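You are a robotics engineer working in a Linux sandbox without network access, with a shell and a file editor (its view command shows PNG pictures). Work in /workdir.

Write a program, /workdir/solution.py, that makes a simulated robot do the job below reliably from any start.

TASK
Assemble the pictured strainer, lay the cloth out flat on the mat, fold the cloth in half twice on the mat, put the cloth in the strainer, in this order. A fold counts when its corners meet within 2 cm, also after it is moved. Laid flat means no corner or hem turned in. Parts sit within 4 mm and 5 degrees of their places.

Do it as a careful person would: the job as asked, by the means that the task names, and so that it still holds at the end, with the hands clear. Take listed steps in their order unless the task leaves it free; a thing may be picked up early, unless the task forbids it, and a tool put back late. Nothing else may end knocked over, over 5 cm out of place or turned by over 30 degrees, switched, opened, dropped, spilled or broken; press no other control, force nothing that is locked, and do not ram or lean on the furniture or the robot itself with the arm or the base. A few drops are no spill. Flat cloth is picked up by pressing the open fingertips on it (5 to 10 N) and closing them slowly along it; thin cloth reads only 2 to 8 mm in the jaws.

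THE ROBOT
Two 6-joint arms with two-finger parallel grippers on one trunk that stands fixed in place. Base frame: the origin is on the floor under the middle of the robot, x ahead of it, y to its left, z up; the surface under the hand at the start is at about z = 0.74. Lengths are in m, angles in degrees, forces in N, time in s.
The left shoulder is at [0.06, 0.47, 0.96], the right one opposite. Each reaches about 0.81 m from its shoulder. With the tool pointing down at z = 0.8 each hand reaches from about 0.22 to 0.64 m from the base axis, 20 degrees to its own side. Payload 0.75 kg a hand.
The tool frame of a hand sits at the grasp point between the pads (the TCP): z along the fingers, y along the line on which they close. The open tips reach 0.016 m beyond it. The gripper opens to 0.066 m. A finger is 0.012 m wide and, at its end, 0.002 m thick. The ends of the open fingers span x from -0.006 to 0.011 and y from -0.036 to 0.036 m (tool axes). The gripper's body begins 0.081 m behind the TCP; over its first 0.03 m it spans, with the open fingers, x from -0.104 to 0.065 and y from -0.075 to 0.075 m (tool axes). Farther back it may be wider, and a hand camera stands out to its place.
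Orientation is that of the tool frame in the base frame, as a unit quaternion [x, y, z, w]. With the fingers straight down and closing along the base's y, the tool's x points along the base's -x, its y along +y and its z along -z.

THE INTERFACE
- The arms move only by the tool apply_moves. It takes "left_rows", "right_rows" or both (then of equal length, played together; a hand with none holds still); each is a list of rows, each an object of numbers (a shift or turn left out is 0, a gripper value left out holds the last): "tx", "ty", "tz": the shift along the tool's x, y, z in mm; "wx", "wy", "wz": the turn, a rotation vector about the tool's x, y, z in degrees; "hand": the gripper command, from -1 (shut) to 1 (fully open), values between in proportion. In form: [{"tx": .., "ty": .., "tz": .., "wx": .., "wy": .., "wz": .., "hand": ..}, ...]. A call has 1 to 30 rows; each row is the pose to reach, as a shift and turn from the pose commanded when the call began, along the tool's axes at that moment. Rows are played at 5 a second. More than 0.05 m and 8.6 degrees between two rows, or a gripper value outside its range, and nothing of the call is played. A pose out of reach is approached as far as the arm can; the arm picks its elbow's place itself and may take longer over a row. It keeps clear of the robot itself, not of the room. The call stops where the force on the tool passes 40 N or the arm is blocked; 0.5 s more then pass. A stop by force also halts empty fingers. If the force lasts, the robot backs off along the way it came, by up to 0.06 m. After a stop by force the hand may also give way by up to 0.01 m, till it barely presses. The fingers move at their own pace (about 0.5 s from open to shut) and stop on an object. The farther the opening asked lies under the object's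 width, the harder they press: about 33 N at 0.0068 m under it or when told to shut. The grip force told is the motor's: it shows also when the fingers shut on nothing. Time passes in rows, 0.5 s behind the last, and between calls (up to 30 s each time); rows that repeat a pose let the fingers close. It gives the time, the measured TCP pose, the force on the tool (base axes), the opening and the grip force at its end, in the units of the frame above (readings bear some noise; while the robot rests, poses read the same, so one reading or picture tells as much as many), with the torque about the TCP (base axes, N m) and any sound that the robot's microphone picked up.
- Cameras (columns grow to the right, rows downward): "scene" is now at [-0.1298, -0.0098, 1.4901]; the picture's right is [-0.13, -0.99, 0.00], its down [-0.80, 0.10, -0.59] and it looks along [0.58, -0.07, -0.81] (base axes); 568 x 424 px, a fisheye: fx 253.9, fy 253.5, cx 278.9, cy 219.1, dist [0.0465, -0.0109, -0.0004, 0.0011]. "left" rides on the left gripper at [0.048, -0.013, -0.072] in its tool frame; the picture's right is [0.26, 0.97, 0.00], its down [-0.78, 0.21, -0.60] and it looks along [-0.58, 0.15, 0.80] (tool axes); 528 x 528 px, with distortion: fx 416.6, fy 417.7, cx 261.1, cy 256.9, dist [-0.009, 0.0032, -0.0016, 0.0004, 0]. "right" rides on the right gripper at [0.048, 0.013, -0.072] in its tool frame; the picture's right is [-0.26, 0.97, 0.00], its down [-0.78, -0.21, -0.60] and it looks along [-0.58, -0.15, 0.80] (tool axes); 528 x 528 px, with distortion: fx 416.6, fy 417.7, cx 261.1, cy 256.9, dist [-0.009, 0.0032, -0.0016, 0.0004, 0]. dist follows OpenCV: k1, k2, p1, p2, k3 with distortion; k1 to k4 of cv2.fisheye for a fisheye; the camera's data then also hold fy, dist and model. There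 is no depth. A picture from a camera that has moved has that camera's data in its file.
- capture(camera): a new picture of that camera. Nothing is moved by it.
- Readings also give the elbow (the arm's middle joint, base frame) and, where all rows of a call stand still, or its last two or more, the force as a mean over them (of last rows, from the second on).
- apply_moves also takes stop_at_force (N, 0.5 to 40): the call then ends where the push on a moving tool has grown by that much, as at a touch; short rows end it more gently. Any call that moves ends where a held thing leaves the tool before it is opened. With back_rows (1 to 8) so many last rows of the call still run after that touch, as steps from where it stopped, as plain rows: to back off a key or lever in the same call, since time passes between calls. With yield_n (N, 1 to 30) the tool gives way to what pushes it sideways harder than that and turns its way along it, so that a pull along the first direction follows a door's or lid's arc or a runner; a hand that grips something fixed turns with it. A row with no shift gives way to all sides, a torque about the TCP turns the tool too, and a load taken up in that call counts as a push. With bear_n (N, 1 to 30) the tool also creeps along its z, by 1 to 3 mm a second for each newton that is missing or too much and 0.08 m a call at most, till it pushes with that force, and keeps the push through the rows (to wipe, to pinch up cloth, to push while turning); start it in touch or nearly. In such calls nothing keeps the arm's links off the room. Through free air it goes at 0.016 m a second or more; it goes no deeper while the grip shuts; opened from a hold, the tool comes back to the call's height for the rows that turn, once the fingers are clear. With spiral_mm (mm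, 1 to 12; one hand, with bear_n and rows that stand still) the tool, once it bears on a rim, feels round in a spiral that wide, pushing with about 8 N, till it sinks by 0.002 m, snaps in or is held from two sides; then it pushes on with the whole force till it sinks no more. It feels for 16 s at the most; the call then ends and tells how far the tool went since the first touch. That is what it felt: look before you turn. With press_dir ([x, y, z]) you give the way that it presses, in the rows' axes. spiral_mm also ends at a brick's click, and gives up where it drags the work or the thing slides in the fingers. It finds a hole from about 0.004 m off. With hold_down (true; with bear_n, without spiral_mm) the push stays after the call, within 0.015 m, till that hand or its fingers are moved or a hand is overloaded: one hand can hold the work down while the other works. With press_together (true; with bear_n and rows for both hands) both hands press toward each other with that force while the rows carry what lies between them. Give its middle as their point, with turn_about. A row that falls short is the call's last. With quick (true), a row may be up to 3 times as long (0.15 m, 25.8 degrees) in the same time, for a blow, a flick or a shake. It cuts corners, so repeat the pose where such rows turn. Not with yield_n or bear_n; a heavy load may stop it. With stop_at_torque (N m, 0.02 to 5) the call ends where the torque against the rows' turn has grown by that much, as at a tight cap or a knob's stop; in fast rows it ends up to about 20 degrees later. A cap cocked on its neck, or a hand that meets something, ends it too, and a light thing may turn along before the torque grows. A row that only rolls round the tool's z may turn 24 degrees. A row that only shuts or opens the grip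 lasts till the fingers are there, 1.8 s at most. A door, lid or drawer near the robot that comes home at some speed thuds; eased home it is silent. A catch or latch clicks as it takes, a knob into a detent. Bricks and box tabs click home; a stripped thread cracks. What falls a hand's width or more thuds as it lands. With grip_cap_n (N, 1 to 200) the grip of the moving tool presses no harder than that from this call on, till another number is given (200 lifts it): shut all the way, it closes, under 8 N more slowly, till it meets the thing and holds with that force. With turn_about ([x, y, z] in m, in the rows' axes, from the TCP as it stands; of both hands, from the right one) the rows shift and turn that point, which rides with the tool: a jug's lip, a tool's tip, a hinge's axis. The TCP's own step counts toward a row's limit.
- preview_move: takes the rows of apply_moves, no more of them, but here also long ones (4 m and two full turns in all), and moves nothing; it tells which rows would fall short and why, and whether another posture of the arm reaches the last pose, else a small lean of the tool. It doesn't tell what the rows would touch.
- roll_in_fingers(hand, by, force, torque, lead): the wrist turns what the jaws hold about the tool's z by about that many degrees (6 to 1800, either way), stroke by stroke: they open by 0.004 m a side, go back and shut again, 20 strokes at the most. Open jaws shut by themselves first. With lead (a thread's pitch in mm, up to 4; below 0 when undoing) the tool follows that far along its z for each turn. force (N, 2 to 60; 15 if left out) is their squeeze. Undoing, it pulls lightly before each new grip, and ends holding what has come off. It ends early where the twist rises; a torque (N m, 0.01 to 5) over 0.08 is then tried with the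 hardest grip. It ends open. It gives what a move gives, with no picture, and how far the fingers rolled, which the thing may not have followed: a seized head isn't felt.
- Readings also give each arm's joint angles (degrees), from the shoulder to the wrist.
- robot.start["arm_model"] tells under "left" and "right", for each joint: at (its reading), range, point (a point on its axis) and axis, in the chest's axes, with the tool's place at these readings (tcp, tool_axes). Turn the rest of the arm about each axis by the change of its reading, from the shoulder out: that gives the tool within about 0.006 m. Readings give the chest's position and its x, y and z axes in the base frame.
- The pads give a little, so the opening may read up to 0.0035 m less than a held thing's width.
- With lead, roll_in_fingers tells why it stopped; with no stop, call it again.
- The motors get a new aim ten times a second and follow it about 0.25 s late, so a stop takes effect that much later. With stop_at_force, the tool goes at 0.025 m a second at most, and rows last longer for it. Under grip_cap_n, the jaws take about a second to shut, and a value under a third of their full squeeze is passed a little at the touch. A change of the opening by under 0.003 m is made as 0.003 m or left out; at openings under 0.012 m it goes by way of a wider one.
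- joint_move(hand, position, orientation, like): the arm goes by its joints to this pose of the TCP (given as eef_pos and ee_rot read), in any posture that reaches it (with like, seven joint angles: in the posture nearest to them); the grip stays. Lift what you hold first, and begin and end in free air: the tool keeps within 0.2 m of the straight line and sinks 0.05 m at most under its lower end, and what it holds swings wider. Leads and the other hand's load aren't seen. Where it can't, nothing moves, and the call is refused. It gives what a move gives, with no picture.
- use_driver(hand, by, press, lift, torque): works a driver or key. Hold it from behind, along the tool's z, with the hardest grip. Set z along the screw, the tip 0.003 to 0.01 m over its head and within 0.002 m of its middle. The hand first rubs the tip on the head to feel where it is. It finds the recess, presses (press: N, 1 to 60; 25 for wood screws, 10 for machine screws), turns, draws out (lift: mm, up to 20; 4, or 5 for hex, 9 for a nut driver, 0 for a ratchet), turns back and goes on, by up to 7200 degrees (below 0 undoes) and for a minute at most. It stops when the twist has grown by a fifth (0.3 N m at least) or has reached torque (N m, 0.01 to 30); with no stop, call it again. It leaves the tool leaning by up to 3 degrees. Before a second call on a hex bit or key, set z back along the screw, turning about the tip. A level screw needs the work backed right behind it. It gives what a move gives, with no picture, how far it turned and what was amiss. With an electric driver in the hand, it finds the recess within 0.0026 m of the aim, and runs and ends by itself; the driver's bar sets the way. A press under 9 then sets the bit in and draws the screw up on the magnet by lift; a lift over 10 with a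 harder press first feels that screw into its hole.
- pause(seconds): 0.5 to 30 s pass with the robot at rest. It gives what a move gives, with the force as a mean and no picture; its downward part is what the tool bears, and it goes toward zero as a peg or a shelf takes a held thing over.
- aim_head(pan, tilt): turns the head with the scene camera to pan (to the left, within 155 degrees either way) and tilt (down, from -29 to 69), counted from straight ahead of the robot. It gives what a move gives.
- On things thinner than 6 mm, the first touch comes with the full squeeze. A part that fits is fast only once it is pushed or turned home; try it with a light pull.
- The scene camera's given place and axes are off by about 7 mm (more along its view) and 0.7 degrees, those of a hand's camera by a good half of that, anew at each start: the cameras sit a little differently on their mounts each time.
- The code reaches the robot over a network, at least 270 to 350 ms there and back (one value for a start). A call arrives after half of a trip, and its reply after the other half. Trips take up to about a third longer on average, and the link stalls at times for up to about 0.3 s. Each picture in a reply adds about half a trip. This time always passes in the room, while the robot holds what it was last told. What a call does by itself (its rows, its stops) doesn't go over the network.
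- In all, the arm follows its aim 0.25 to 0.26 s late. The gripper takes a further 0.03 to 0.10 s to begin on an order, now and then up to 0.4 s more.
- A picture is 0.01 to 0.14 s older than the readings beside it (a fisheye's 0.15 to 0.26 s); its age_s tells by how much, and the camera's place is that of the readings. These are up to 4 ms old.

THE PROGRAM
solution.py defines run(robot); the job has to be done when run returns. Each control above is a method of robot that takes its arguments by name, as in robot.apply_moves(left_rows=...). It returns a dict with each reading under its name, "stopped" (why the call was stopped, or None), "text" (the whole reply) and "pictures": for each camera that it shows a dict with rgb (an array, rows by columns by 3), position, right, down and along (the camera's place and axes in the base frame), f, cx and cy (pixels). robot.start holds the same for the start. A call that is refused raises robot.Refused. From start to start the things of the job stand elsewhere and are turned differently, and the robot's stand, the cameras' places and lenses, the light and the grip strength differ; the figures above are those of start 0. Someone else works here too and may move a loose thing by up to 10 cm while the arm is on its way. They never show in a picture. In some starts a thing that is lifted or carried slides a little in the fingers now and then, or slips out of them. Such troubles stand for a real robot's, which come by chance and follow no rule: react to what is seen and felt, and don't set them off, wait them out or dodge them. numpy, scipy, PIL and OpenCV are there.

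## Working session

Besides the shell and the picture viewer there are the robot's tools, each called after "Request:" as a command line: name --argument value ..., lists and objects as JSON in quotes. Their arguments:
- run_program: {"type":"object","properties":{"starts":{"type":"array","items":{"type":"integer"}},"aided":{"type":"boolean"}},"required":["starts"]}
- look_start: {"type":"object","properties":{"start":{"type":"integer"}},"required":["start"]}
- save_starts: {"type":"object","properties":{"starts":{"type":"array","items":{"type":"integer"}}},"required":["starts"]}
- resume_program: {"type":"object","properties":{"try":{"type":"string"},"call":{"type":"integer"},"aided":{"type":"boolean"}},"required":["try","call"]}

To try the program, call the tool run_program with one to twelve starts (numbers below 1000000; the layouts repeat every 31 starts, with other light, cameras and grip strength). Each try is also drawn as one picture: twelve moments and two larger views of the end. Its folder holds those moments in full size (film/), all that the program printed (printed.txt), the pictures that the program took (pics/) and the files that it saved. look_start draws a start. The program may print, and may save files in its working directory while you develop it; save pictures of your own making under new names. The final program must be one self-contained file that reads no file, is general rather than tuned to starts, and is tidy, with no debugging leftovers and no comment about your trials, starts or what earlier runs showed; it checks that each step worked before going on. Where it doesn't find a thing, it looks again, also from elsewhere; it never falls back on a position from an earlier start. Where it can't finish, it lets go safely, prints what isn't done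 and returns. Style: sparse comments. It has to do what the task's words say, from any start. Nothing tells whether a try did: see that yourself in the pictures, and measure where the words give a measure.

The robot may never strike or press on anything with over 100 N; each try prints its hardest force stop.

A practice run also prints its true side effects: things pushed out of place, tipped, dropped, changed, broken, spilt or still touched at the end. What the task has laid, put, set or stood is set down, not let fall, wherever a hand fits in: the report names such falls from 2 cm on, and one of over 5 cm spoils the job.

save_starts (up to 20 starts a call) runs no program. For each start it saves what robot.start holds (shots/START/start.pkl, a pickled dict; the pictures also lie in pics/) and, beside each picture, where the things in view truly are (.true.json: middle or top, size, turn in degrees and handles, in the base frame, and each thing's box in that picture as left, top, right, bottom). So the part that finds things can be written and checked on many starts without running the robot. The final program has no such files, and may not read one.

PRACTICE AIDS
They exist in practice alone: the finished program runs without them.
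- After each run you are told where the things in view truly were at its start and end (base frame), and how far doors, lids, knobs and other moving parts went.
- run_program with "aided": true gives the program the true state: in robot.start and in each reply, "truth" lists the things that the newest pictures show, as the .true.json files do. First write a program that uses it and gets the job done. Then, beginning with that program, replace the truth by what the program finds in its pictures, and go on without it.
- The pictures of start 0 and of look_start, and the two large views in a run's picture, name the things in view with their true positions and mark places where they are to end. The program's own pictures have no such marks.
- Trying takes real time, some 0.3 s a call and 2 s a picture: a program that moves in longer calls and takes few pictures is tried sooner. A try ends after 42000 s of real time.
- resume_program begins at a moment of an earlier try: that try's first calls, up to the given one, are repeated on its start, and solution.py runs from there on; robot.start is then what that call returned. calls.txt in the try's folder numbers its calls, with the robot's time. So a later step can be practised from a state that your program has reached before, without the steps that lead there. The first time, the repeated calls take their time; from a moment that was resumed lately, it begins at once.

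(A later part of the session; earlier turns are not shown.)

```bash
cd /workdir && cat src/90_main.py src/85_dbg.py build.py
```

```text
# ---------------------------------------------------------------- the job

STEPS = ['assemble the strainer', 'lay the cloth flat', 'fold the cloth twice', 'put the cloth in the strainer']


def do_laundry(work, done):
    """A cloth that does not come out neatly is laid flat again; each time the limits are eased a little."""
    work.last_seen = work.find()
    for ease in (0, 0.001, 0.003, 0.006, 0.02):
        del done[1:]
        ease = max(ease, DBG['ease'])  # DBG
        sight = work.spread(work.last_seen, work.loose)
        dbg_cloth('FLAT', work)  # DBG
        done.append(STEPS[1])
        work.attempt(work.find_strainer)
        sight = work.fold_twice(sight, ease)
        if sight and is_folded(sight, 2, ease):
            done.append(STEPS[2])
            work.attempt(work.find_strainer)
            if work.stow(sight, ease) and work.lies_in_sieve():
                return done.append(STEPS[3])
        dbg('AGAIN', ease); DBG.update(limit=DBG['again'])  # DBG
    raise Failed('the cloth did not come out neatly')


def run(robot):
    rig, done = Rig(robot), []
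    try:
        mat = calibrate(rig)
        sieve = assemble(rig, mat)
        done.append(STEPS[0])
        dbg_keep(rig, mat, sieve)  # DBG
        do_laundry(Laundry(rig, mat, sieve), done)
    except (Failed, robot.Refused) as trouble:
        dbg('FAILED', traceback.format_exc())  # DBG
        print(f'Stopped because {trouble}. Not done: {", ".join(STEPS[len(done):])}.')
    with contextlib.suppress(Failed, robot.Refused):
        rig.park()

# ---- debugging (development builds only)
import pickle, time, os, traceback, gc, ctypes
LIBC = ctypes.CDLL(None); LIBC.mallopt(-3, 131072); LIBC.mallopt(-1, 131072); LIBC.mallopt(-8, 1)
DBG = dict(pics_on=True, zed=None, hems=0, limit=1400, again=0, ease=0.006, calls=[], notes=[], t=0.0, truth={}, n=0, pics=0, file=None, draw=os.environ.get('DRAW'))
P = {}
VARIANTS = {}
np.set_printoptions(suppress=True, precision=4, linewidth=200)


def dbg(*a):
    if DBG['file'] is None:
        DBG['file'] = open(os.environ.get('DBGLOG', 'dbg.txt'), 'w')
    print(f"[{DBG['n']} {DBG['t']:.0f}s p{DBG['pics']}]", *[np.round(x, 4) if isinstance(x, (float, np.ndarray)) else x for x in a], file=DBG['file'], flush=True)


def note(tag, **k):
    DBG['notes'].append((tag, DBG['n'], k))


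def dbg_view(view):
    view.index = DBG['pics']
    note('view', index=view.index, T=view.T, arm=view.arm.name if view.arm else None, cloth=DBG['truth'].get('cloth'))


def dbg_play(rig, paths, forces, last):
    if rig.stopped:
        dbg('STOPPED', rig.stopped)
    for arm in paths:
        if last:
            note('play', arm=arm.name, goal=arm.goal, q=arm.q, aim=arm.aim, way=arm.way, bias=arm.bias, n=len(paths[arm]), force=(forces or {}).get(arm), T=arm.tool(), G=arm.tool(arm.goal), width=arm.width)


def dbg_fit(pairs, T, seen, agree):
    if DBG['draw']:
        ims = {}
        for (shape, view), e in zip(pairs, seen):
            k = 3 if view.fisheye else 1.5
            if view not in ims:
                ims[view] = cv2.resize(np.ascontiguousarray(view.raw[..., ::-1]), None, fx=k, fy=k, interpolation=cv2.INTER_CUBIC)
            for pts, col in ((shape.outline(view, T)[1], (255, 0, 0)), (e[1], (0, 0, 255))):
                for u in pts:
                    cv2.circle(ims[view], tuple(int(x) for x in np.clip(((u + .5) * k - .5) * 8, -9999, 99999)), 9, col, -1, cv2.LINE_AA, 3)
        DBG['fits'] = DBG.get('fits', 0) + 1
        for view, im in ims.items():
            cv2.putText(im, f'{agree:.2f}', (5, 40), 0, 0.8, (0, 255, 255), 2)
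            cv2.imwrite(f"{DBG['draw']}/fit_{DBG['fits']:03d}_{view.index:03d}.png", im)


def mm(d):
    return np.round(np.asarray(d) * ([1000] * 3 + [57.3] * 3)[:np.shape(d)[-1]], 1)


def dbg_image(name, im):
    if DBG['draw']:
        cv2.imwrite(f"{DBG['draw']}/{name}_{DBG['pics']:03d}.png", im)


def truth(name):
    return DBG['truth'].get(name)


class Recorder:
    def __init__(s, robot):
        s.robot, s.start, s.Refused = robot, robot.start, robot.Refused
        s.keep(robot.start)

    def keep(s, r):
        DBG['t'] = r.get('time_s', DBG['t'])
        names = {t['name'] for t in r.get('truth') or []}
        for n in names:
            DBG['truth'][n] = [t for t in r['truth'] if t['name'] == n]

    def __getattr__(s, name):
        def call(**k):
            try:
                r = getattr(s.robot, name)(**k)
            except s.Refused as e:
                DBG['calls'].append((name, k, str(e))); dbg('REFUSED', name, e)
                raise
            if name == 'capture':
                gc.collect(); LIBC.malloc_trim(0)
            DBG['n'] += 1; DBG["pics"] += len(r.get("pictures", {})); s.keep(r)
            DBG['calls'].append((name, k, {a: (b if a != 'pictures' else {c: {x: y for x, y in p.items() if x != 'rgb'} for c, p in b.items()}) for a, b in r.items()}))
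            if 'sound' in r['text'] or 'heard' in r['text']:
                dbg('SOUND', [l for l in r['text'].split('\n') if 'sound' in l or 'heard' in l])
            return r
        return call


def recorded(fn):
    def run(robot):
        t0 = time.process_time()
        if not robot.start['time_s']:
            P.update(VARIANTS.get(which(robot), {})); dbg('VARIANT', P)
        try:
            fn(Recorder(robot))
        except Overtime:
            dbg('OVERTIME')
        except BaseException:
            dbg(traceback.format_exc())
            raise
        finally:
            dbg('cpu', time.process_time() - t0)
            if not os.environ.get('DBGLOG'):
                pickle.dump((robot.start, DBG['calls'], DBG['notes']), open('log.pkl', 'wb'))
    return run



def last_force(arm):
    return [c for c in DBG['calls'] if not isinstance(c[2], str)][-1][2].get(arm.name + '_ft_force')


def dbg_sight(s):
    note('sight', views=[v.index for v in s.views], centre=s.plan.points[s.plan.shape[0] // 2, s.plan.shape[1] // 2], cloth=DBG['truth'].get('cloth'))
    if DBG['draw']:
        ims = []
        for v in s.views:
            rgb, seen = s.plan.map(v, v.rgb)
            im = np.ascontiguousarray(np.uint8(np.clip(rgb * seen[..., None], 0, 255))[..., ::-1])
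            c = np.round(s.plan.cell(s.outline)).astype(int)
            im[c[:, 0], c[:, 1]] = (255, 0, 0)
            ims.append(im[::-1, ::-1])
        cv2.imwrite(f"{DBG['draw']}/sight_{DBG['pics']:03d}.png", np.hstack(ims))


SIGS = {0: (.275, .09, 1.066), 1: (.363, .208, 1.044), 2: (.418, .251, .985), 3: (.281, .069, 1.068), 4: (.328, .13, .984), 5: (.343, .087, 1.006), 6: (.333, .12, 1.039), 7: (.328, .132, 1.026), 8: (.275, .091, 1.062), 9: (.324, .144, 1.061), 10: (.336, .111, 1.033), 11: (.355, .221, 1.027), 12: (.374, .239, .985), 13: (.322, .146, 1.0), 14: (.321, .15, 1.04), 15: (.261, .126, 1.073)}


def which(robot):
    return min(SIGS, key=lambda s: norm(np.array(SIGS[s]) - robot.start['left_eef_pos']))


def true_corners(mat):
    c = np.array(truth('cloth')[0]['own_corners'])
    return apply(mat, c - truth('mat')[0]['top'])


def show(tag, mat):
    c = true_corners(mat)
    dbg(tag, 'open', truth('cloth')[0]['lies_open'], 'top', truth('cloth')[0]['top_z'], np.round((c - [0, mat[1, 3], MAT_TOP]) * 1000).astype(int).tolist(),
        'sides', np.round(norm(c - np.roll(c, -1, 0)) * 1000).astype(int))
    return c


def restore(robot):
    import zlib, base64
    states = pickle.loads(zlib.decompress(base64.b64decode(STATES)))
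    st = states[min(states, key=lambda k: abs(k - robot.start['time_s']))] if robot.start['time_s'] else states[-1 - which(robot)]
    rig = Rig.__new__(Rig)
    rig.robot, rig.stopped, rig.holding = robot, None, []
    rig.left, rig.right = rig.arms = Arm.__new__(Arm), Arm.__new__(Arm)
    rig.scene_error, rig.scene_balance = st['scene']
    for arm, name in zip(rig.arms, ('left', 'right')):
        arm.lens = (np.array([417., 417.]), np.array([261., 257.]))
        arm.__dict__.update(st['arms'][name])
    rig.rest(0.5)
    for arm in rig.arms:
        arm.goal, arm.lost = arm.q, True
    DBG['truth'] = {**st['truth'], **DBG['truth']}
    dbg('restored', st['start'])
    note('cal', mat=st['mat'], cams={a.name: (a.balance, a.fingers) for a in rig.arms} | {'scene': (rig.scene_balance, None)}, true_mat=np.array(truth('mat')[0]['top']))
    return rig, st['mat'], st['sieve']



def dbg_cloth(tag, work, pairs=None):
    if not truth('cloth'):
        return
    c = true_corners(work.mat)
    DBG['corners'] = c
    if pairs is None:
        return show(tag, work.mat)
    dbg(tag, 'open', truth('cloth')[0]['lies_open'], 'gaps', [(mm(c[a] - c[b]).round().astype(int).tolist(), int(round((c[a, 2] - MAT_TOP) * 1000))) for a, b in pairs],
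        'most', int(1000 * norm(c[:, None] - c[None]).max()), mm(c - [0, work.mat[1, 3], MAT_TOP]).round().astype(int).tolist())


def dbg_ids(work, p, count=1):
    return np.argsort(norm(true_corners(work.mat)[:, :2] - p[:2]))[:count].tolist() if truth('cloth') else [0] * count


def dbg_off(work, p):
    return int(1000 * norm(true_corners(work.mat)[:, :2] - p[:2]).min()) if truth('cloth') else -1


def dbg_widths(work):
    return [round(arm.width * 1000, 1) for arm in work.rig.arms]


class Overtime(Exception):
    pass


def dbg_time():
    if DBG['t'] > DBG['limit'] or os.path.exists('/workdir/STOP'):
        raise Overtime


def dbg_pairs(work, crease, closing):
    """Each corner on one side of the crease with the corner nearest to its mirror image."""
    if not truth('cloth'):
        return []
    c, n = true_corners(work.mat), toward(closing)
    side = (c - crease) @ n
    order = np.argsort(side)
    mirror = c - 2 * side[:, None] * n
    a, b = order[:2]; p, q = order[2:]
    return [(a, p), (b, q)] if norm(mirror[a] - c[p]) + norm(mirror[b] - c[q]) < norm(mirror[a] - c[q]) + norm(mirror[b] - c[p]) else [(a, q), (b, p)]


def dbg_flat(work):
    c = true_corners(work.mat)
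    return truth('cloth')[0]['lies_open'] >= 0.94 and norm(c - np.roll(c, -1, 0)).min() > 0.244 and np.ptp(norm(c - np.roll(c, -1, 0))) < 0.025


def dbg_mark(work, quad):
    if truth('cloth'):
        nl, nr, fr, fl = [dbg_ids(work, p)[0] for p in quad]
        DBG['zed'] = (nl, fl), (nr, fr)
        dbg_cloth('marked', work)


def dbg_layers(tag, work):
    """Held pair, free pair (top minus bottom), held minus free, heights from the bottom layer up."""
    if not truth('cloth') or not DBG['zed']:
        return dbg('Z', tag, dbg_widths(work))
    c = true_corners(work.mat)
    (hb, ht), (fb, ft) = DBG['zed']
    i = lambda v: np.round(np.asarray(v) * 1000).astype(int).tolist()
    held, free = (c[hb] + c[ht]) / 2, (c[fb] + c[ft]) / 2
    dbg('Z', tag, 'held', i(c[ht] - c[hb]), 'free', i(c[ft] - c[fb]), 'h-f', i(held - free), 'h', i(held[:2] - [work.middle[0] - MAT_HALF, work.middle[1]]),
        'z', i(c[[fb, ft, ht, hb], 2] - MAT_TOP), 'most', int(1000 * norm(c[:, None] - c[None]).max()), dbg_widths(work))


def dbg_trouble(step):
    def run(*a):
        try:
            return step(*a)
        except Overtime:
            raise
        except Exception as e:
            dbg('TROUBLE', repr(e), [f.name for f in traceback.extract_tb(e.__traceback__)][1:])
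            raise
    return run


def dbg_lower_tip(arm):
    return round(1000 * (apply(arm.tool(), [[0, y * (arm.width / 2 + 0.002), TIP] for y in (1, -1)])[:, 2].min() - TABLE), 1)


def dbg_keep(rig, mat, sieve):
    dbg('ASSEMBLED')
    if not os.environ.get('DBGLOG'):
        pickle.dump((DBG['t'], dict(start=which(rig.robot), scene=(rig.scene_error, rig.scene_balance), arms={a.name: dict(a.__dict__) for a in rig.arms},
                                    mat=mat, sieve=sieve, truth=DBG['truth'])), open('state.pkl', 'wb'))
    note('cal', mat=mat, cams={a.name: (a.balance, a.fingers) for a in rig.arms} | {'scene': (rig.scene_balance, None)}, true_mat=truth('mat') and np.array(truth('mat')[0]['top']))


def dbg_bite(work, arm):
    """The corners near the fingertips, in the tool's axes from the tips."""
    if truth('cloth'):
        c = apply(inverse(arm.tool()), true_corners(work.mat)) - [0, 0, TIP]
        dbg('bite', arm.name, np.round(c[norm(c) < 0.06] * 1000).astype(int).tolist())
"""build.py MAIN [final | RUN:CALL...]: concatenates src/ with the given main into solution.py; starts embed stored calibrations"""
import sys,glob,re,pickle,zlib,base64
main=sys.argv[1]; final=sys.argv[2:]==['final']
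parts=[f for f in sorted(glob.glob('/workdir/src/[0-8]*.py')) if not(final and 'dbg' in f)]+main.split('+')
s=''.join(open(f).read() for f in parts)
if final: s=''.join(l for l in s.splitlines(True) if not l.rstrip().endswith('# DBG')); s=re.sub(r'\n{4,}','\n\n\n',s).rstrip()+'\n'
else:
    states={}
    for spec in sys.argv[2:]:
        if spec=='fresh':
            for g in glob.glob('/workdir/state/*.pkl'):
                st=pickle.load(open(g,'rb'))[1]; states[-1-st['start']]=dict(st,truth={'mat':st['truth']['mat']})
            continue
        run,call=spec.split(':'); t=[float(l.split()[1]) for l in open(f'/workdir/runs/{run}/calls.txt') if l.split()[0]==call][0]
        states[t]=pickle.load(open(f"/workdir/state/{re.search(r'start([0-9]+)',run)[1]}.pkl",'rb'))[1]
    s+='\n\nrun = recorded(run)\nSTATES = '+repr(base64.b64encode(zlib.compress(pickle.dumps(states))).decode())+'\n'
open('/workdir/solution.py','w').write(s); compile(s,'solution.py','exec')
```

```bash
cd /workdir && cat src/70_cloth.py
```

```text
# ---------------------------------------------------------------- handling the cloth

PRESS = 6.0
EMPTY = 0.0007
FIRM = 0.0014
LEANS = np.array([np.zeros(3)] + [toward(way) * size for size in range(4, 62, 4) for way in range(0, 360, 30)])
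# The open fingertips close along a heading and meet at the spot, while the hand slides that way by so much.
# Slack is how far the heading may be changed; another try is made so much farther along it.
Pinch = collections.namedtuple('Pinch', 'spot closing opening slide slack creep press gap', defaults=(0, 0, 0, PRESS, 0))
# Letting go: the hands' lean, how far they open, how far they then sweep on, and how far they rise while opening.
Release = collections.namedtuple('Release', 'lean opening sweep lift')
PLAIN, LOW, SWEEP = Release(0, 0.03, 0, 0), Release(0, 0.04, 0, -0.007), Release(30, 0.016, 0.028, 0.005)


def upright(T):
    """A tool's lean, as a rotation vector in degrees, and its orientation without it."""
    lean = unit(np.cross(T[:3, 2], UP)) * np.degrees(np.arccos(min(1, -T[2, 2])))
    return lean, turn(-np.radians(lean)) @ T[:3, :3]


def pairings(options):
    """Choices of one (cost, poses...) for each arm in which the arms keep apart: their costs and first poses, cheapest first."""
    for choice in sorted(itertools.product(*options.values()), key=lambda c: sum(option[0] for option in c)):
        poses = {arm: option[1] for arm, option in zip(options, choice)}
        if len(choice) == 1 or (all(hand_gap(A, B) > 0.011 for A, B in zip(choice[0][1:], choice[1][1:]))
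                                and arm_gap({arm: arm.reach(T, margin=-3) for arm, T in poses.items()}) > 0.008):
            yield sum(option[0] for option in choice), poses


def together(options):
    return next(pairings(options), (np.inf, None))


def part(routes, first, end=None):
    return {arm: route[first:end] for arm, route in routes.items()}


def stage(routes, index):
    return {arm: route[index] for arm, route in routes.items()}


def standing(point, R, opening):
    """The pose in which the lowest edge of the fingertips is as high as the point below their middle."""
    return pose(point + UP * (0.006 * abs(R[2, 0]) + opening / 2 * abs(R[2, 1])) - R[:, 2] * TIP, R)


class Handling:
    """Looking at, pinching, carrying and releasing cloth with one hand or both."""

    def __init__(self, rig, mat, sieve):
        self.rig, self.mat = rig, mat
        self.middle = mat[:3, 3]
        self.note_strainer(sieve)

    def note_strainer(self, sieve):
        dish = sieve @ inverse(SIEVE_SEAT)
        self.sieve = sieve
        self.obstacles = [(DISH, dish), (SIEVE, sieve)] + [(RAIL, dish @ seat) for seat in RAIL_SEATS]

    def ground(self, p):
        if square_distance(self.sieve, p) < 0.101:
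            return self.sieve[2, 3] + MESH_HEIGHT
        return MAT_TOP if square_distance(self.mat, p) < MAT_HALF else TABLE

    def crowding(self, T):
        """A cost for a hand close to the strainer, the table or what stands behind the mat; infinite if too close."""
        body = apply(T, HAND.points)
        low = body[body[:, 2] < 0.85]
        room = body[body[:, 0] > 0.22, 2].min(initial=1) - MAT_TOP + 0.005
        if len(low):
            room = min([room] + [shape.distance(S, low) for shape, S in self.obstacles])
        behind = body[body[:, 1] < self.middle[1] + 0.3] - self.middle
        beyond = (behind[:, 0] - MAT_HALF - 0.15 * behind[:, 2]).max(initial=0)
        return np.inf if room < 0.003 else 100 * (max(0, 0.012 - room) + beyond)

    # ------------------------------------------------------------ looking

    def viewpoints(self, arm, centre, radius, yaws):
        """Costs and poses from which the hand camera sees a circle on the table, steeply and whole."""
        marks = centre + np.array([toward(way) * radius * size for way in range(0, 360, 30) for size in (0.6, 1)])
        found = []
        for yaw, lean, row in itertools.product(yaws, range(-18, 31, 6), (-0.2, -0.1, 0)):
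            T = arm.viewpoint(centre, tool_down(yaw, lean), 0.12 + 1.7 * radius, row)
            if T[2, 3] > SAFE_HEIGHT + 0.05 and arm.reach(T, margin=4) is not None:
                own = apply(inverse(T @ arm.mount), marks)
                seen = View.sample(~arm.fingers, own[:, :2] / own[:, 2:] * arm.lens[0] + arm.lens[1])
                found.append((lean / 20 + 10 * (1 - seen.mean()) + self.crowding(T), T))
        return sorted(found, key=lambda option: option[0])[:20]

    def look(self, centre, radius=0.19):
        """Two pictures of the cloth's place: one from each free hand, or both from the hand that gets there."""
        centre = at(centre, self.ground(centre))
        options = {arm: self.viewpoints(arm, centre, radius, arm.bearing(centre) * np.array([1, 0.6, 0.2]))
                   for arm in self.rig.arms if arm not in self.rig.holding}
        options = {arm: found for arm, found in options.items() if found}
        if len(options) == 2 and abs(centre[1]) < 0.2 and together(options)[1]:
            self.rig.go(together(options)[1])
            return Sight([self.rig.look(arm) for arm in options], centre, self.mat)
        views = []
        for arm in sorted(options, key=lambda arm: options[arm][0][0] - arm.side * centre[1] * 10)[:1]:
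            turned = [] if self.rig.holding else -arm.side * np.array([55, 43])
            for found in (options[arm], self.viewpoints(arm, centre, radius, turned)):
                for _, T in found[:1]:
                    self.rig.go({arm: T})
                    views.append(self.rig.look(arm))
        if not views:
            raise Failed('no hand camera gets to see the cloth')
        return Sight(views, centre, self.mat)

    def find(self, guess=None, radius=0.19):
        """A sight of the whole cloth."""
        def places():
            if guess is not None:
                yield guess
            self.rig.park()
            yield from cloth_places(self.rig.look())
            yield from (self.middle + [dx, dy, 0] for dx, dy in ((0.08, 0.33), (0, 0), (-0.05, -0.325), (0, 0.55)))

        for place in places():
            with contextlib.suppress(Failed):
                sight = self.look(place, radius)
                if sight.found and not sight.whole:
                    sight = self.look(sight.middle, 0.22)
                if sight.found:
                    return sight
        raise Failed('the cloth was not found')

    # ------------------------------------------------------------ planning

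    def grips(self, arm, pinch, flip):
        """Costs and tool poses for the pinch, with the hand camera on one side of the closing line."""
        found, others = [], [other.tool(other.goal) for other in self.rig.holding]
        for swerve, lean in itertools.product(np.arange(-pinch.slack, pinch.slack + 1, 15), range(-44, 45, 4)):
            closing = pinch.closing + swerve
            end = standing(at(pinch.spot, self.ground(pinch.spot)), tool_down(closing + flip, lean), pinch.opening)
            T = shifted(end, -toward(pinch.closing) * pinch.slide)
            if all(arm.reach(S, margin=2) is not None for S in (T, backed(T, 0.05), end)) and all(hand_gap(T, S) > 0.015 for S in others):
                cost = abs(swerve) / 15 + abs(lean) / 20 + abs(wrap(closing + flip - arm.bearing(pinch.spot))) / 120 + self.crowding(T)
                found += [(cost, T, end)] * bool(cost < np.inf and self.crowding(end) < np.inf)
        return found

    def holds(self, arm, point, before, swing, lean):
        """Costs and poses with the fingertips at point that follow the pose before, turned by swing and leaned as wanted."""
        leaned, R = upright(before)
        roll = arm.reach(before, margin=-3)[5]
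        twists = (0, 9, -9) if abs(roll) > 2.6 else (0,)
        costs = norm(LEANS - lean) / 10 + (norm(LEANS - leaned) / 12) ** 2
        for i, twist in itertools.product(np.argsort(costs), twists):
            S = turn(np.radians(LEANS[i])) @ spin(swing + twist) @ R
            T = pose(point - S[:, 2] * TIP, S)
            joints = arm.reach(T, margin=2)
            if joints is not None and abs(joints[5] - roll) < 2.8 and self.crowding(T) < 2:
                yield costs[i] + abs(twist) / 10, T, nudged(before, difference(T, before) / 2)

    def plan(self, poses, routes, turns=None, lean=0):
        """Cost and routes of poses that take the fingertips through the points, turning them about the vertical by so many degrees."""
        begin = {arm: arm.reach(T, margin=-3) for arm, T in poses.items()}
        if any(q is None for q in begin.values()):
            return np.inf, None
        total, legs = 0, []
        for i in range(len(next(iter(routes.values())))):
            for count in (1, 20, 90):
                cost, leg = together({arm: list(itertools.islice(self.holds(
                    arm, np.array(routes[arm][i], float), T, np.diff(turns[arm], prepend=0)[i] if turns else 0, lean), count))
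                    for arm, T in poses.items()})
                if leg:
                    break
            else:
                dbg('no leg', i, [routes[arm][i] for arm in routes]) if os.environ.get('LEGS') else None  # DBG
                return np.inf, None
            total, poses, legs = total + cost, leg, legs + [leg]
        planned = {arm: [leg[arm] for leg in legs] for arm in poses}
        try:
            self.rig.lines(planned, 0.03, begin)
        except Failed:
            return np.inf, None
        return total / len(legs), planned

    def choose(self, pinches, routes=None, turns=None):
        """The cost and the poses of the best way to make the pinches and then follow the routes."""
        options = {(arm, flip): self.grips(arm, pinch, flip) for arm, pinch in pinches.items() for flip in (90, -90)}
        best = np.inf, None
        for flips in itertools.product((90, -90), repeat=len(pinches)):
            for cost, poses in itertools.islice(pairings({arm: options[arm, flip] for arm, flip in zip(pinches, flips)}), 0, 12, 4):
                if cost < best[0] and self.way_up(poses):
                    cost += self.plan(poses, routes, turns)[0] if routes else 0
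                    best = min(best, (cost, poses), key=lambda b: b[0])
                    if cost < np.inf:
                        break
        return best

    # ------------------------------------------------------------ touching

    def way_up(self, poses, sweep=np.zeros(3)):
        """Routes that take the hands from these poses, after a level sweep, up to a safe height."""
        routes = {}
        for arm, T in poses.items():
            p, back = tips(T) + sweep, at(-T[:3, 2], 0)
            routes[arm] = [p, p + back * 0.02 + UP * 0.035, at(p + back * 0.06, max(SAFE_HEIGHT, p[2] + 0.06))][0 if sweep.any() else 1:]
        return self.plan(poses, routes)[1]

    def come_down(self, poses, ends, openings):
        """Bring the hands from above, the way they would leave the poses, to the ends; a hand that has no part makes room."""
        rig, above = self.rig, self.way_up(poses)
        if not above:
            raise Failed('the hands do not get down to the cloth')
        if len(poses) + len(rig.holding) == 1:
            rig.park(rig.other(*poses))
        rig.go(stage(above, -1), openings)
        return rig.follow({arm: [above[arm][0], T] for arm, T in ends.items()}, 0.025)

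    def pinch(self, pinches, poses, least=FIRM, tries=3, most=FULL_OPEN):
        """Come down on the cloth and pinch it; a hand that gets too little tries again, wider. True if every hand holds some.

        A hand that reads more than most has caught several layers: it tries again, narrower.
        """
        rig, arms = self.rig, list(poses)
        self.come_down(poses, {arm: backed(T, 0.016) for arm, T in poses.items()}, {arm: pinches[arm].opening for arm in arms})
        rig.holding += arms
        for left in reversed(range(tries)):
            if rig.stopped or not self.gather(pinches, poses):
                return False
            if max(arm.width for arm in arms) > most:
                wider, most = -0.012, FULL_OPEN
            else:
                wider, arms = 0.012, [arm for arm in arms if arm.width < least]
            if not arms or not left:
                break
            pinches = {arm: pinches[arm]._replace(spot=pinches[arm].spot + toward(pinches[arm].closing) * pinches[arm].creep,
                                                  opening=min(pinches[arm].opening + wider, FULL_OPEN)) for arm in arms}
            poses = {arm: shifted(poses[arm], toward(pinches[arm].closing) * pinches[arm].creep) for arm in arms}
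            rig.follow({arm: [shifted(arm.tool(arm.goal), UP * 0.004)] for arm in arms}, widths=dict.fromkeys(arms, 0.02))
            rig.follow({arm: [backed(T, 0.016)] for arm, T in poses.items()}, 0.008, widths={arm: pinches[arm].opening for arm in arms})
        return self.has_cloth()

    def smooth(self, strokes, height):
        """Stroke outward over a corner with each shut hand, at that height, press it down and draw it on by the stroke's slide."""
        poses = self.choose(strokes)[1]
        if not poses:
            raise Failed('the hands do not reach the cloth\'s corners')
        begin = {arm: shifted(T, UP * height - toward(strokes[arm].closing) * 0.03) for arm, T in poses.items()}
        done = (self.come_down(begin, begin, 0.0) and self.rig.follow({arm: [shifted(T, UP * height)] for arm, T in poses.items()}, 0.008)
                and self.gather(strokes, poses))
        self.withdraw(list(poses))
        return done

    def creep(self, routes):
        """Follow the routes in short moves, taking out after each what the joints have lagged."""
        paths = self.rig.lines(routes, 0.0075)
        for i in range(len(next(iter(paths.values())))):
            if not self.rig.play(part(paths, i, i + 1), stop_at_force=25):
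                return False
            dbg('creep', [(mm(difference(arm.tool(), arm.tool(arm.goal)))[:3].tolist(), dbg_lower_tip(arm)) for arm in paths])  # DBG
            for arm in paths:
                arm.bias = arm.bias + 0.7 * np.clip(arm.goal - arm.q, -0.02, 0.02)
        return True

    def drag(self, routes, opening):
        """Press the fingertips on the cloth at the first poses and draw it through the others, making up for the arms' lag."""
        rig, arms, begin = self.rig, list(routes), stage(routes, 0)
        done = self.come_down(begin, {arm: shifted(T, UP * 0.016) for arm, T in begin.items()}, opening)
        rig.settle(arms, 0.002, 1, 2)
        lead = dict.fromkeys(arms, np.zeros(3))
        for i in [*range(len(routes[arms[0]])), -1]:
            poses = stage(routes, i)
            done = done and rig.follow({arm: [shifted(T, lead[arm])] for arm, T in poses.items()}, 0.008, forces=dict.fromkeys(arms, -4.5 * UP))
            lead = {arm: np.clip(lead[arm] + 0.5 * at(tips(T) - tips(arm.tool()), 0), -0.015, 0.015) for arm, T in poses.items()}
            dbg('drawn', i, [(mm(tips(arm.tool()) - tips(T)).tolist(), last_force(arm)) for arm, T in poses.items()]); dbg_layers('D', self)  # DBG
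        rig.follow({arm: [shifted(arm.tool(), UP * z) for z in (0.002, 0.02)] for arm in arms}, 0.01)
        self.withdraw(arms)
        return done

    def draw(self, spots, middles, swings):
        """Draw the cloth with a shut hand on each spot, so that its middle passes through the points, turned by the swings."""
        pinches = {arm: Pinch(spot, heading(spot - middles[0]), 0, slack=90) for arm, spot in spots.items()}
        points = {arm: [at(p + spin(s) @ (spot - middles[0]), MAT_TOP + 0.008) for p, s in zip(middles[1:], swings[1:])] for arm, spot in spots.items()}
        turns = dict.fromkeys(spots, swings[1:])
        poses = self.choose(pinches, points, turns)[1]
        if not poses:
            raise Failed('the hands do not reach across the cloth')
        routes = self.plan(poses, points, turns)[1]
        dbg('draw', [[int(norm(upright(T)[0])) for T in [poses[arm]] + route] for arm, route in routes.items()])  # DBG
        return self.drag({arm: [standing(at(tips(T), MAT_TOP + 0.002), T[:3, :3], 0.004) for T in [poses[arm]] + route] for arm, route in routes.items()}, 0.0)

    def gather(self, pinches, poses):
        """Press the open fingertips down and close them slowly."""
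        rig, arms = self.rig, list(poses)
        rig.settle(arms, 0.002, 1, 2)
        if not rig.follow({arm: [shifted(T, -UP * 0.001)] for arm, T in poses.items()}, 0.006):
            return False
        rig.play({arm: [arm.goal] * 2 for arm in arms}, None, {arm: np.outer([0.5, 1], -pinches[arm].press * UP) for arm in arms})
        dbg('pressed', [(arm.name, mm(difference(arm.tool(), T)), last_force(arm), np.round(T[:3, 0], 1), int(norm(upright(T)[0]))) for arm, T in poses.items()])  # DBG
        shares = np.linspace(0, 1, 6)[1:]
        slides = {arm: toward(pinches[arm].closing) * pinches[arm].slide for arm in arms}
        routes = {arm: [shifted(T, slides[arm] * s) for s in shares] for arm, T in poses.items()}
        forces = {arm: 50 * slides[arm] - pinches[arm].press * UP for arm in arms}
        widths = {arm: pinch.opening + (pinch.gap - pinch.opening) * shares for arm, pinch in pinches.items()}
        done = rig.play(rig.lines(routes, 0.05), widths, forces)
        if not done and 'left the tool' in rig.stopped:
            # A first wrinkle that slips from between the fingers ends the call early.
            done = rig.follow(part(routes, -1), widths={arm: widths[arm][-1] for arm in arms}, forces=forces)
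        dbg('pinched', [(arm.name, arm.width, mm(difference(arm.tool(), routes[arm][-1]))[:3]) for arm in arms], [round(pinches[arm].opening * 1000) for arm in arms])  # DBG
        return done

    def has_cloth(self):
        return not self.rig.stopped and all(arm.width > EMPTY for arm in self.rig.holding)

    def held_at(self):
        return {arm: tips(arm.tool(arm.goal)) for arm in self.rig.holding}

    def carry(self, routes, turns=None, step=0.025, lean=0):
        """Take the fingertips through the routes. True if the cloth is still held at the end."""
        planned = self.plan({arm: arm.tool(arm.goal) for arm in routes}, routes, turns, lean)[1]
        if not planned:
            raise Failed('the hands do not reach the cloth\'s place')
        self.rig.follow(planned, step)
        return self.has_cloth()

    def release(self, style=PLAIN, way=np.zeros(3), keep=()):
        """Open while the hands move along way, which unrolls the pinched hem, and rise. The arms in keep hold on."""
        rig = self.rig
        poses, rig.holding = {arm: arm.tool(arm.goal) for arm in rig.holding if arm not in keep}, list(keep)
        way = way * (style.sweep > 0)
        ends = self.plan(poses, {arm: [tips(T) + way * style.opening / 2 + UP * style.lift] for arm, T in poses.items()})[1]
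        paths = rig.lines({arm: [nudged(T, difference(ends[arm][0] if ends else T, T) * s) for s in (1 / 3, 2 / 3, 1)] for arm, T in poses.items()}, 0.05)
        rig.play(paths, {arm: np.linspace(0, style.opening, len(path) + 1)[1:] for arm, path in paths.items()})
        self.withdraw(list(poses), way * style.sweep)

    def withdraw(self, arms, sweep=np.zeros(3)):
        poses = {arm: arm.tool(arm.goal) for arm in arms}
        straight = {arm: [shifted(T, UP * 0.1)] for arm, T in poses.items()}
        self.rig.follow(self.way_up(poses, sweep) or self.way_up(poses) or straight, 0.018)

    def put_down(self):
        """Lower whatever the hands still hold, and let go."""
        points = self.held_at()
        with contextlib.suppress(Failed):
            if max(p[2] for p in points.values()) > MAT_TOP + 0.03:
                low = {arm: np.clip(at(p, 0), self.middle + [-0.12, -0.12, 0.02], self.middle + [0.1, 0.35, 0.02]) for arm, p in points.items()}
                self.carry({arm: [at(low[arm], p[2]), low[arm]] for arm, p in points.items()})
        self.release()

    def attempt(self, step, *arguments):
        """Run a step; what it leaves in the hands is put down. True if it came to its end."""
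        done = False
        dbg_time(); dbg('STEP', step.__name__)  # DBG
        with contextlib.suppress(Failed, self.rig.robot.Refused):
            step = dbg_trouble(step)  # DBG
            done = step(*arguments)
        if self.rig.holding:
            self.put_down()
        dbg('DONE', step.__name__, done, dbg_widths(self))  # DBG
        return done
```

```bash
cd /workdir && cat src/60_cloth_vision.py; cat dd.sh; cat fl.sh; cat an62.py
```

```text
# ---------------------------------------------------------------- seeing the cloth

SIDE = 0.27
TABLE_EDGE = 0.236
STRIPE = 0.035
Corner = collections.namedtuple('Corner', 'place inward angle doubt index')


def stripes(view):
    return ramp(view.red, 0.2, 0.5) * ramp(view.blue, -0.36, -0.26) * ~view.dark


def paleness(view):
    glare = ramp(blur(np.float32(view.raw[..., 0]), 1), 238, 248)
    return ramp(view.blue, -0.34, -0.25) * np.maximum(ramp(view.red, -0.07, -0.01) * ramp(view.blue, 0.03, -0.02), glare) * ~view.dark


def linen(view):
    """How much each pixel looks like the cloth. Paper is told from it by being a little bluer."""
    pale = paleness(view)
    plain = (pale > 0.9) & (view.red < 0.1)
    striped = plain & (blur(stripes(view), 3) > 0.02)
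    if striped.sum() < 30:
        return pale
    bluer = view.blue - np.median(view.blue[striped]) - 0.03 * ramp(np.float32(view.raw[..., 1]), 232, 250)
    paper = plain & (blur((bluer - 0.036) * plain, 2.5) > 0)
    paper = cv2.morphologyEx(np.uint8(paper), cv2.MORPH_OPEN, disc(2))
    count, labels, stats, _ = cv2.connectedComponentsWithStats(paper)
    sheets = np.isin(labels, np.flatnonzero(stats[:, cv2.CC_STAT_AREA] > 500)) & (paper > 0)
    return pale * (1 - cv2.dilate(np.uint8(sheets), disc(3)))


def bright(view):
    """Which pixels are about as bright as the cloth: that tells it from the grey floor and the sieve's mesh."""
    light, near = view.light + view.red, blur(stripes(view) * linen(view), 3) > 0.1
    return light > np.percentile(light[near], 60) - 0.5 if near.any() else ~view.dark


def cloth_places(view):
    """Where the scene camera shows bright, faintly striped patches on the table, the likeliest first."""
    plan = Plan([0.51, 0, TABLE + 0.015], 0.28, 0.67, 0.003)
    pale, red, light, seen = plan.map(view, linen(view), view.red, view.light)
    patch = cv2.morphologyEx(np.uint8((pale > 0.5) & (light > np.median(light[seen]) + 0.1)), cv2.MORPH_OPEN, disc(3))
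    count, labels, _, middles = cv2.connectedComponentsWithStats(patch)
    lines = ramp(red - cv2.morphologyEx(red, cv2.MORPH_OPEN, disc(3)), 0.03, 0.1) * cv2.erode(patch, disc(2))
    weights = np.bincount(labels.ravel(), lines.ravel(), count)
    return [plan.place(middles[i, ::-1]) for i in np.argsort(-weights)[:2] if weights[i] > 3]


def line_through(points):
    """A point on the line that fits the points, and its direction."""
    line = cv2.fitLine(np.float32(points[:, :2] * 1000), cv2.DIST_HUBER, 2, 0.01, 0.001).ravel().astype(float)
    return at(line[2:] / 1000, points[0, 2]), at(line[:2], 0)


def crossing(a, b):
    return a[0] + a[1] * np.linalg.lstsq(np.c_[a[1], -b[1]], b[0] - a[0], rcond=None)[0][0]


class Sight:
    """The cloth's footprint as the views show it."""

    def __init__(self, views, centre, mat, half=0.3, step=0.001):
        self.views = views  # DBG
        for view in views:
            hands = cv2.morphologyEx(np.uint8(view.dark), cv2.MORPH_OPEN, disc(6))
            view.hidden = view.hidden | (cv2.dilate(hands, disc(8)) > 0)
        self.plan = plan = Plan(centre + UP * 0.001, half, half, step)
        in_sieve = centre[2] > MAT_TOP + 0.01
        on_table = (plan.points[..., 0] > TABLE_EDGE + 0.008) & ~in_sieve
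        likeness = np.where(in_sieve | (square_distance(mat, plan.points) < MAT_HALF - 0.003), hull(plan, views, paleness), hull(plan, views, linen))
        likeness = likeness * np.maximum(hull(plan, views, bright), on_table)
        mask = cv2.morphologyEx(np.uint8(blur(likeness, 1) > 0.5), cv2.MORPH_OPEN, disc((0.004 if in_sieve else 0.002) / step))
        mask = cv2.morphologyEx(mask, cv2.MORPH_CLOSE, disc(0.003 / step))
        self.maps = [plan.map(view, stripes(view), view.light) for view in views]
        self.red, seen = np.max([(red * seen, seen) for red, _, seen in self.maps], 0)
        count, labels = cv2.connectedComponents(mask)
        weights = np.bincount(labels.ravel(), self.red.ravel() * mask.ravel(), count)
        mask = np.uint8((labels == np.argmax(weights)) & (mask > 0))
        contours = cv2.findContours(mask, cv2.RETR_EXTERNAL, cv2.CHAIN_APPROX_NONE)[0]
        self.mask = cv2.drawContours(mask, contours, -1, 1, -1) > 0
        self.outline = plan.place(contours[0][:, 0, ::-1]) if contours else np.zeros((0, 3))
        self.points = plan.points[self.mask]
        self.area = self.mask.sum() * (step / SIDE) ** 2
        self.found = self.area > 0.06 and weights.max() * step ** 2 > 5e-5
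        self.middle = (self.points.min(0) + self.points.max(0)) / 2 if self.found else centre
        self.seen = cv2.erode(np.uint8(seen), disc(3), borderValue=0)
        self.seen_by_all = cv2.erode(np.uint8(np.min([seen for _, _, seen in self.maps] or [seen], 0)), disc(3))
        self.whole = self.found and plan.read(self.seen, self.outline).mean() > 0.995
        dbg_sight(self)  # DBG

    def inward(self, p, radius=0.03):
        near = self.points[norm(self.points[:, :2] - p[:2]) < radius]
        return unit(at(near.mean(0) - p, 0))

    def gap(self, p):
        return norm(self.outline[:, :2] - p[:2]).min()

    def walk(self, start, steps):
        return self.outline[(start + np.asarray(steps)) % len(self.outline)]

    def shading(self, p):
        """How unevenly the cloth round p is lit: little where it lies flat."""
        near = (norm(self.plan.points[..., :2] - p[:2]) < 0.022) & (cv2.erode(np.uint8(self.mask), disc(1)) > 0)
        samples = [light[near & seen & (red < 0.05)] for red, light, seen in self.maps]
        return np.mean([sample.std() for sample in samples if len(sample) > 40] or [0.1])

    def unlike_corner(self, place, inward):
        """How poorly the stripes near place match those of the cloth's corners, which have one beside either hem."""
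        along = np.arange(0.006, 0.034, 0.002)[:, None]
        misfits = []
        for u, v in itertools.permutations([spin(45) @ inward, spin(-45) @ inward]):
            stripe = max(self.plan.read(self.red, place + u * along + v * (gap + slope * (along - 0.006))).mean()
                         - abs(gap - STRIPE) / 0.04 - 0.7 * abs(slope)
                         for gap in STRIPE + np.linspace(-0.01, 0.01, 11) for slope in np.linspace(-0.3, 0.3, 7))
            margin = self.plan.read(self.red, place + u * along + v * np.arange(0.003, 0.022, 0.002)[:, None, None]).mean()
            misfits.append(1.8 * (1 - max(stripe, 0)) + 15 * min(margin, 0.1))
        return min(misfits)

    def corners(self):
        """The convex corners of the outline, those most like a corner of flat cloth first."""
        out, reach = self.outline, 22
        back, ahead = unit(np.roll(out, reach, 0) - out), unit(np.roll(out, -reach, 0) - out)
        sharpness = np.where(self.plan.read(self.mask, out + unit(back + ahead) * 0.006) > 0.5, (back * ahead).sum(1), -1)
        found = []
        for i in np.flatnonzero((sharpness >= maximum_filter1d(sharpness, 2 * reach, mode='wrap')) & (sharpness > -0.7)):
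            legs = [self.walk(i, way * np.arange(6, 34)) for way in (1, -1)]
            lines = [line_through(leg) for leg in legs]
            ways = [way * np.sign(way @ (leg[-1] - leg[0])) for (_, way), leg in zip(lines, legs)]
            angle, place = np.degrees(np.arccos(np.clip(ways[0] @ ways[1], -1, 1))), crossing(*lines)
            blunt, inward = min(self.gap(place), 0.015), unit(ways[0] + ways[1])
            place = place if blunt < 0.005 else out[i]
            doubt = (max(angle - 90, 0) / 29 + blunt / 0.03 + min(self.shading(out[i]), 0.1) / 0.042 + self.unlike_corner(place, inward)
                     + 3 * (self.plan.read(self.seen, place[None])[0] < 0.5))
            found.append(Corner(place, inward, angle, doubt, i))
        return sorted(found, key=lambda corner: corner.doubt)

    def legs(self, corner):
        """The points up to which the outline runs straight from the corner, both ways."""
        for way in (1, -1):
            walk = self.walk(corner.index, way * np.arange(130))
            bows = [np.abs(np.cross(walk[:n] - corner.place, unit(walk[n] - corner.place))[:, 2]).max() for n in range(20, 130)]
            yield walk[19 + np.argmax(np.r_[bows, 1] > 0.005)]

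    def off_hem(self, a, b):
        """How far the outline between two corners is from being a straight edge as long as the cloth's side."""
        count = wrap(b.index - a.index, len(self.outline))
        edge = self.walk(a.index, np.arange(abs(count) + 1, dtype=int) * int(np.sign(count)))
        bow = np.abs(np.cross(edge - a.place, unit(b.place - a.place))[:, 2]).max()
        return abs(norm(b.place - a.place) - SIDE) + bow

    def pairs(self):
        """Pairs of corners that may be neighbouring corners of the cloth, with their doubts, the likeliest first."""
        found = [(a.doubt + b.doubt + min(self.off_hem(a, b) / 0.02, 2), a, b) for a, b in itertools.combinations(self.corners, 2)
                 if 0.14 < norm(a.place - b.place) < SIDE + 0.025]
        return sorted(found, key=lambda pair: pair[0])

    def fitted(self, box):
        """The crossings of four straight lines along the outline, near the sides of the box."""
        for band in (0.03, 0.012, 0.008):
            lines = []
            for a, b in zip(box, np.roll(box, -1, 0)):
                along, across = ((self.outline - a) @ np.c_[unit(b - a), np.cross(unit(b - a), UP)]).T
                near = self.outline[(np.abs(across) < band) & (np.abs(along - norm(b - a) / 2) < 0.42 * norm(b - a))]
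                lines.append(line_through(np.r_[near, [a, b]]))
            box = np.array([crossing(lines[i - 1], lines[i]) for i in range(4)])
        return box

    def quad(self):
        """The corners of the four-sided figure that fits the outline: near left, near right, far right and far left."""
        box = self.fitted(np.array([at(p, self.plan.z) for p in cv2.boxPoints(cv2.minAreaRect(np.float32(self.outline[:, :2])))]))
        slant = wrap(heading(box[0] + box[1] - box[2] - box[3]) + 12, 90) - 12
        return np.array(sorted(box, key=lambda p: (heading(p - box.mean(0)) - slant - 90) % 360))

    def rectangle(self, trust=1.0):
        """The quad's corners as the outline has them, its sides, and how far the outline strays from it (times trust where a view is blocked)."""
        quad = self.quad()
        ends = list(zip(quad, np.roll(quad, -1, 0)))
        marks = np.concatenate([np.linspace(a, b, 60) for a, b in ends])
        distances = norm(marks[:, None, :2] - self.outline[None, :, :2])
        weights = np.maximum(self.plan.read(self.seen_by_all, np.r_[self.outline, marks]), trust)
        stray = (np.r_[distances.min(0), distances.min(1)] * weights).max()
        places = [corner.place for corner in self.corners]
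        corners = np.array([min(places + [p], key=lambda q: norm(q - p) or 0.012) for p in quad])
        return corners, np.array([norm(b - a) for a, b in ends]), stray
python3 build.py src/90_main.py && (timeout 570 python3 dry8.py -0.05 0 "$@" > /tmp/d1.txt 2>&1 & DBGLOG=/tmp/dbg2.txt timeout 570 python3 dry8.py 0.05 0.1 "$@" > /tmp/d2.txt 2>&1; wait; cat /tmp/d1.txt /tmp/d2.txt | cut -c1-170)
#!/bin/bash
# fl.sh RUN_startN : the log from FLAT on, short
sed -n '/FLAT/,$p' runs/$1/dbg.txt | sed 's/np.float64//g' | grep -v -E "drawn|Z D |\] draw |cpu|sieve 0|strainer|DONE run True|pressed|marked|leans|turn strip|pulled open|STEP|OVERTIME|\] set |Z both|Z laid|Z opened|Z offered" | sed 's/, /,/g; s/ p[0-9]*\]/&/' | cut -c1-${2:-170}
"""layers 1..4 relative to their mean through the stow, in packet axes (along, out), and heights"""
import sys,re,glob,numpy as np
np.set_printoptions(suppress=True,precision=0,linewidth=200)
num=lambda s:[float(x) for x in re.findall(r'-?\d+\.?\d*',s)]
def layers(l):
    m=re.search(r'Z (\w+) held (.*) free (.*) h-f (.*) h (.*) z (.*) most (\d+) (.*)',l)
    if not m: return None
    hd,fr,hf,h,z=[np.array(num(m[k])) for k in range(2,7)]
    return m[1],np.array([-hf/2-fr/2,-hf/2+fr/2,hf/2+hd/2,hf/2-hd/2]),z,int(m[7]),m[8]
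def rot(a): a=np.radians(a); return np.array([[np.cos(a),np.sin(a),0],[-np.sin(a),np.cos(a),0],[0,0,1]])
if __name__=='__main__':
  for d in sorted(glob.glob(f'runs/{sys.argv[1]}_start*'),key=lambda s:int(s.split('start')[1])):
    L=open(d+'/dbg.txt').read().split('\n')
    idx=[i for i,l in enumerate(L) if 'STEP lift_into_sieve' in l]
    if not idx: continue
    print(d[5:]); i=idx[-1]; H=90
    i=max(k for k in range(i) if 'Z seen' in L[k])
    for l in L[i:]:
        r=layers(l)
        if 'folded? 2' in l: print('     ',l.split(']',1)[1])
        if '] bite' in l and H==90: print('     ',l.split(']',1)[1])
        if not r or r[0]=='D': continue
        if r[0]=='offered': H=None
        if r[0]=='hung': H=180; continue
        if H is None or r[0]=='released': continue
        c=r[1]@rot(H).T
        print('   %-8s'%r[0],'along',c[:,0],'out',c[:,1],'z',r[2],r[3],r[4])
```

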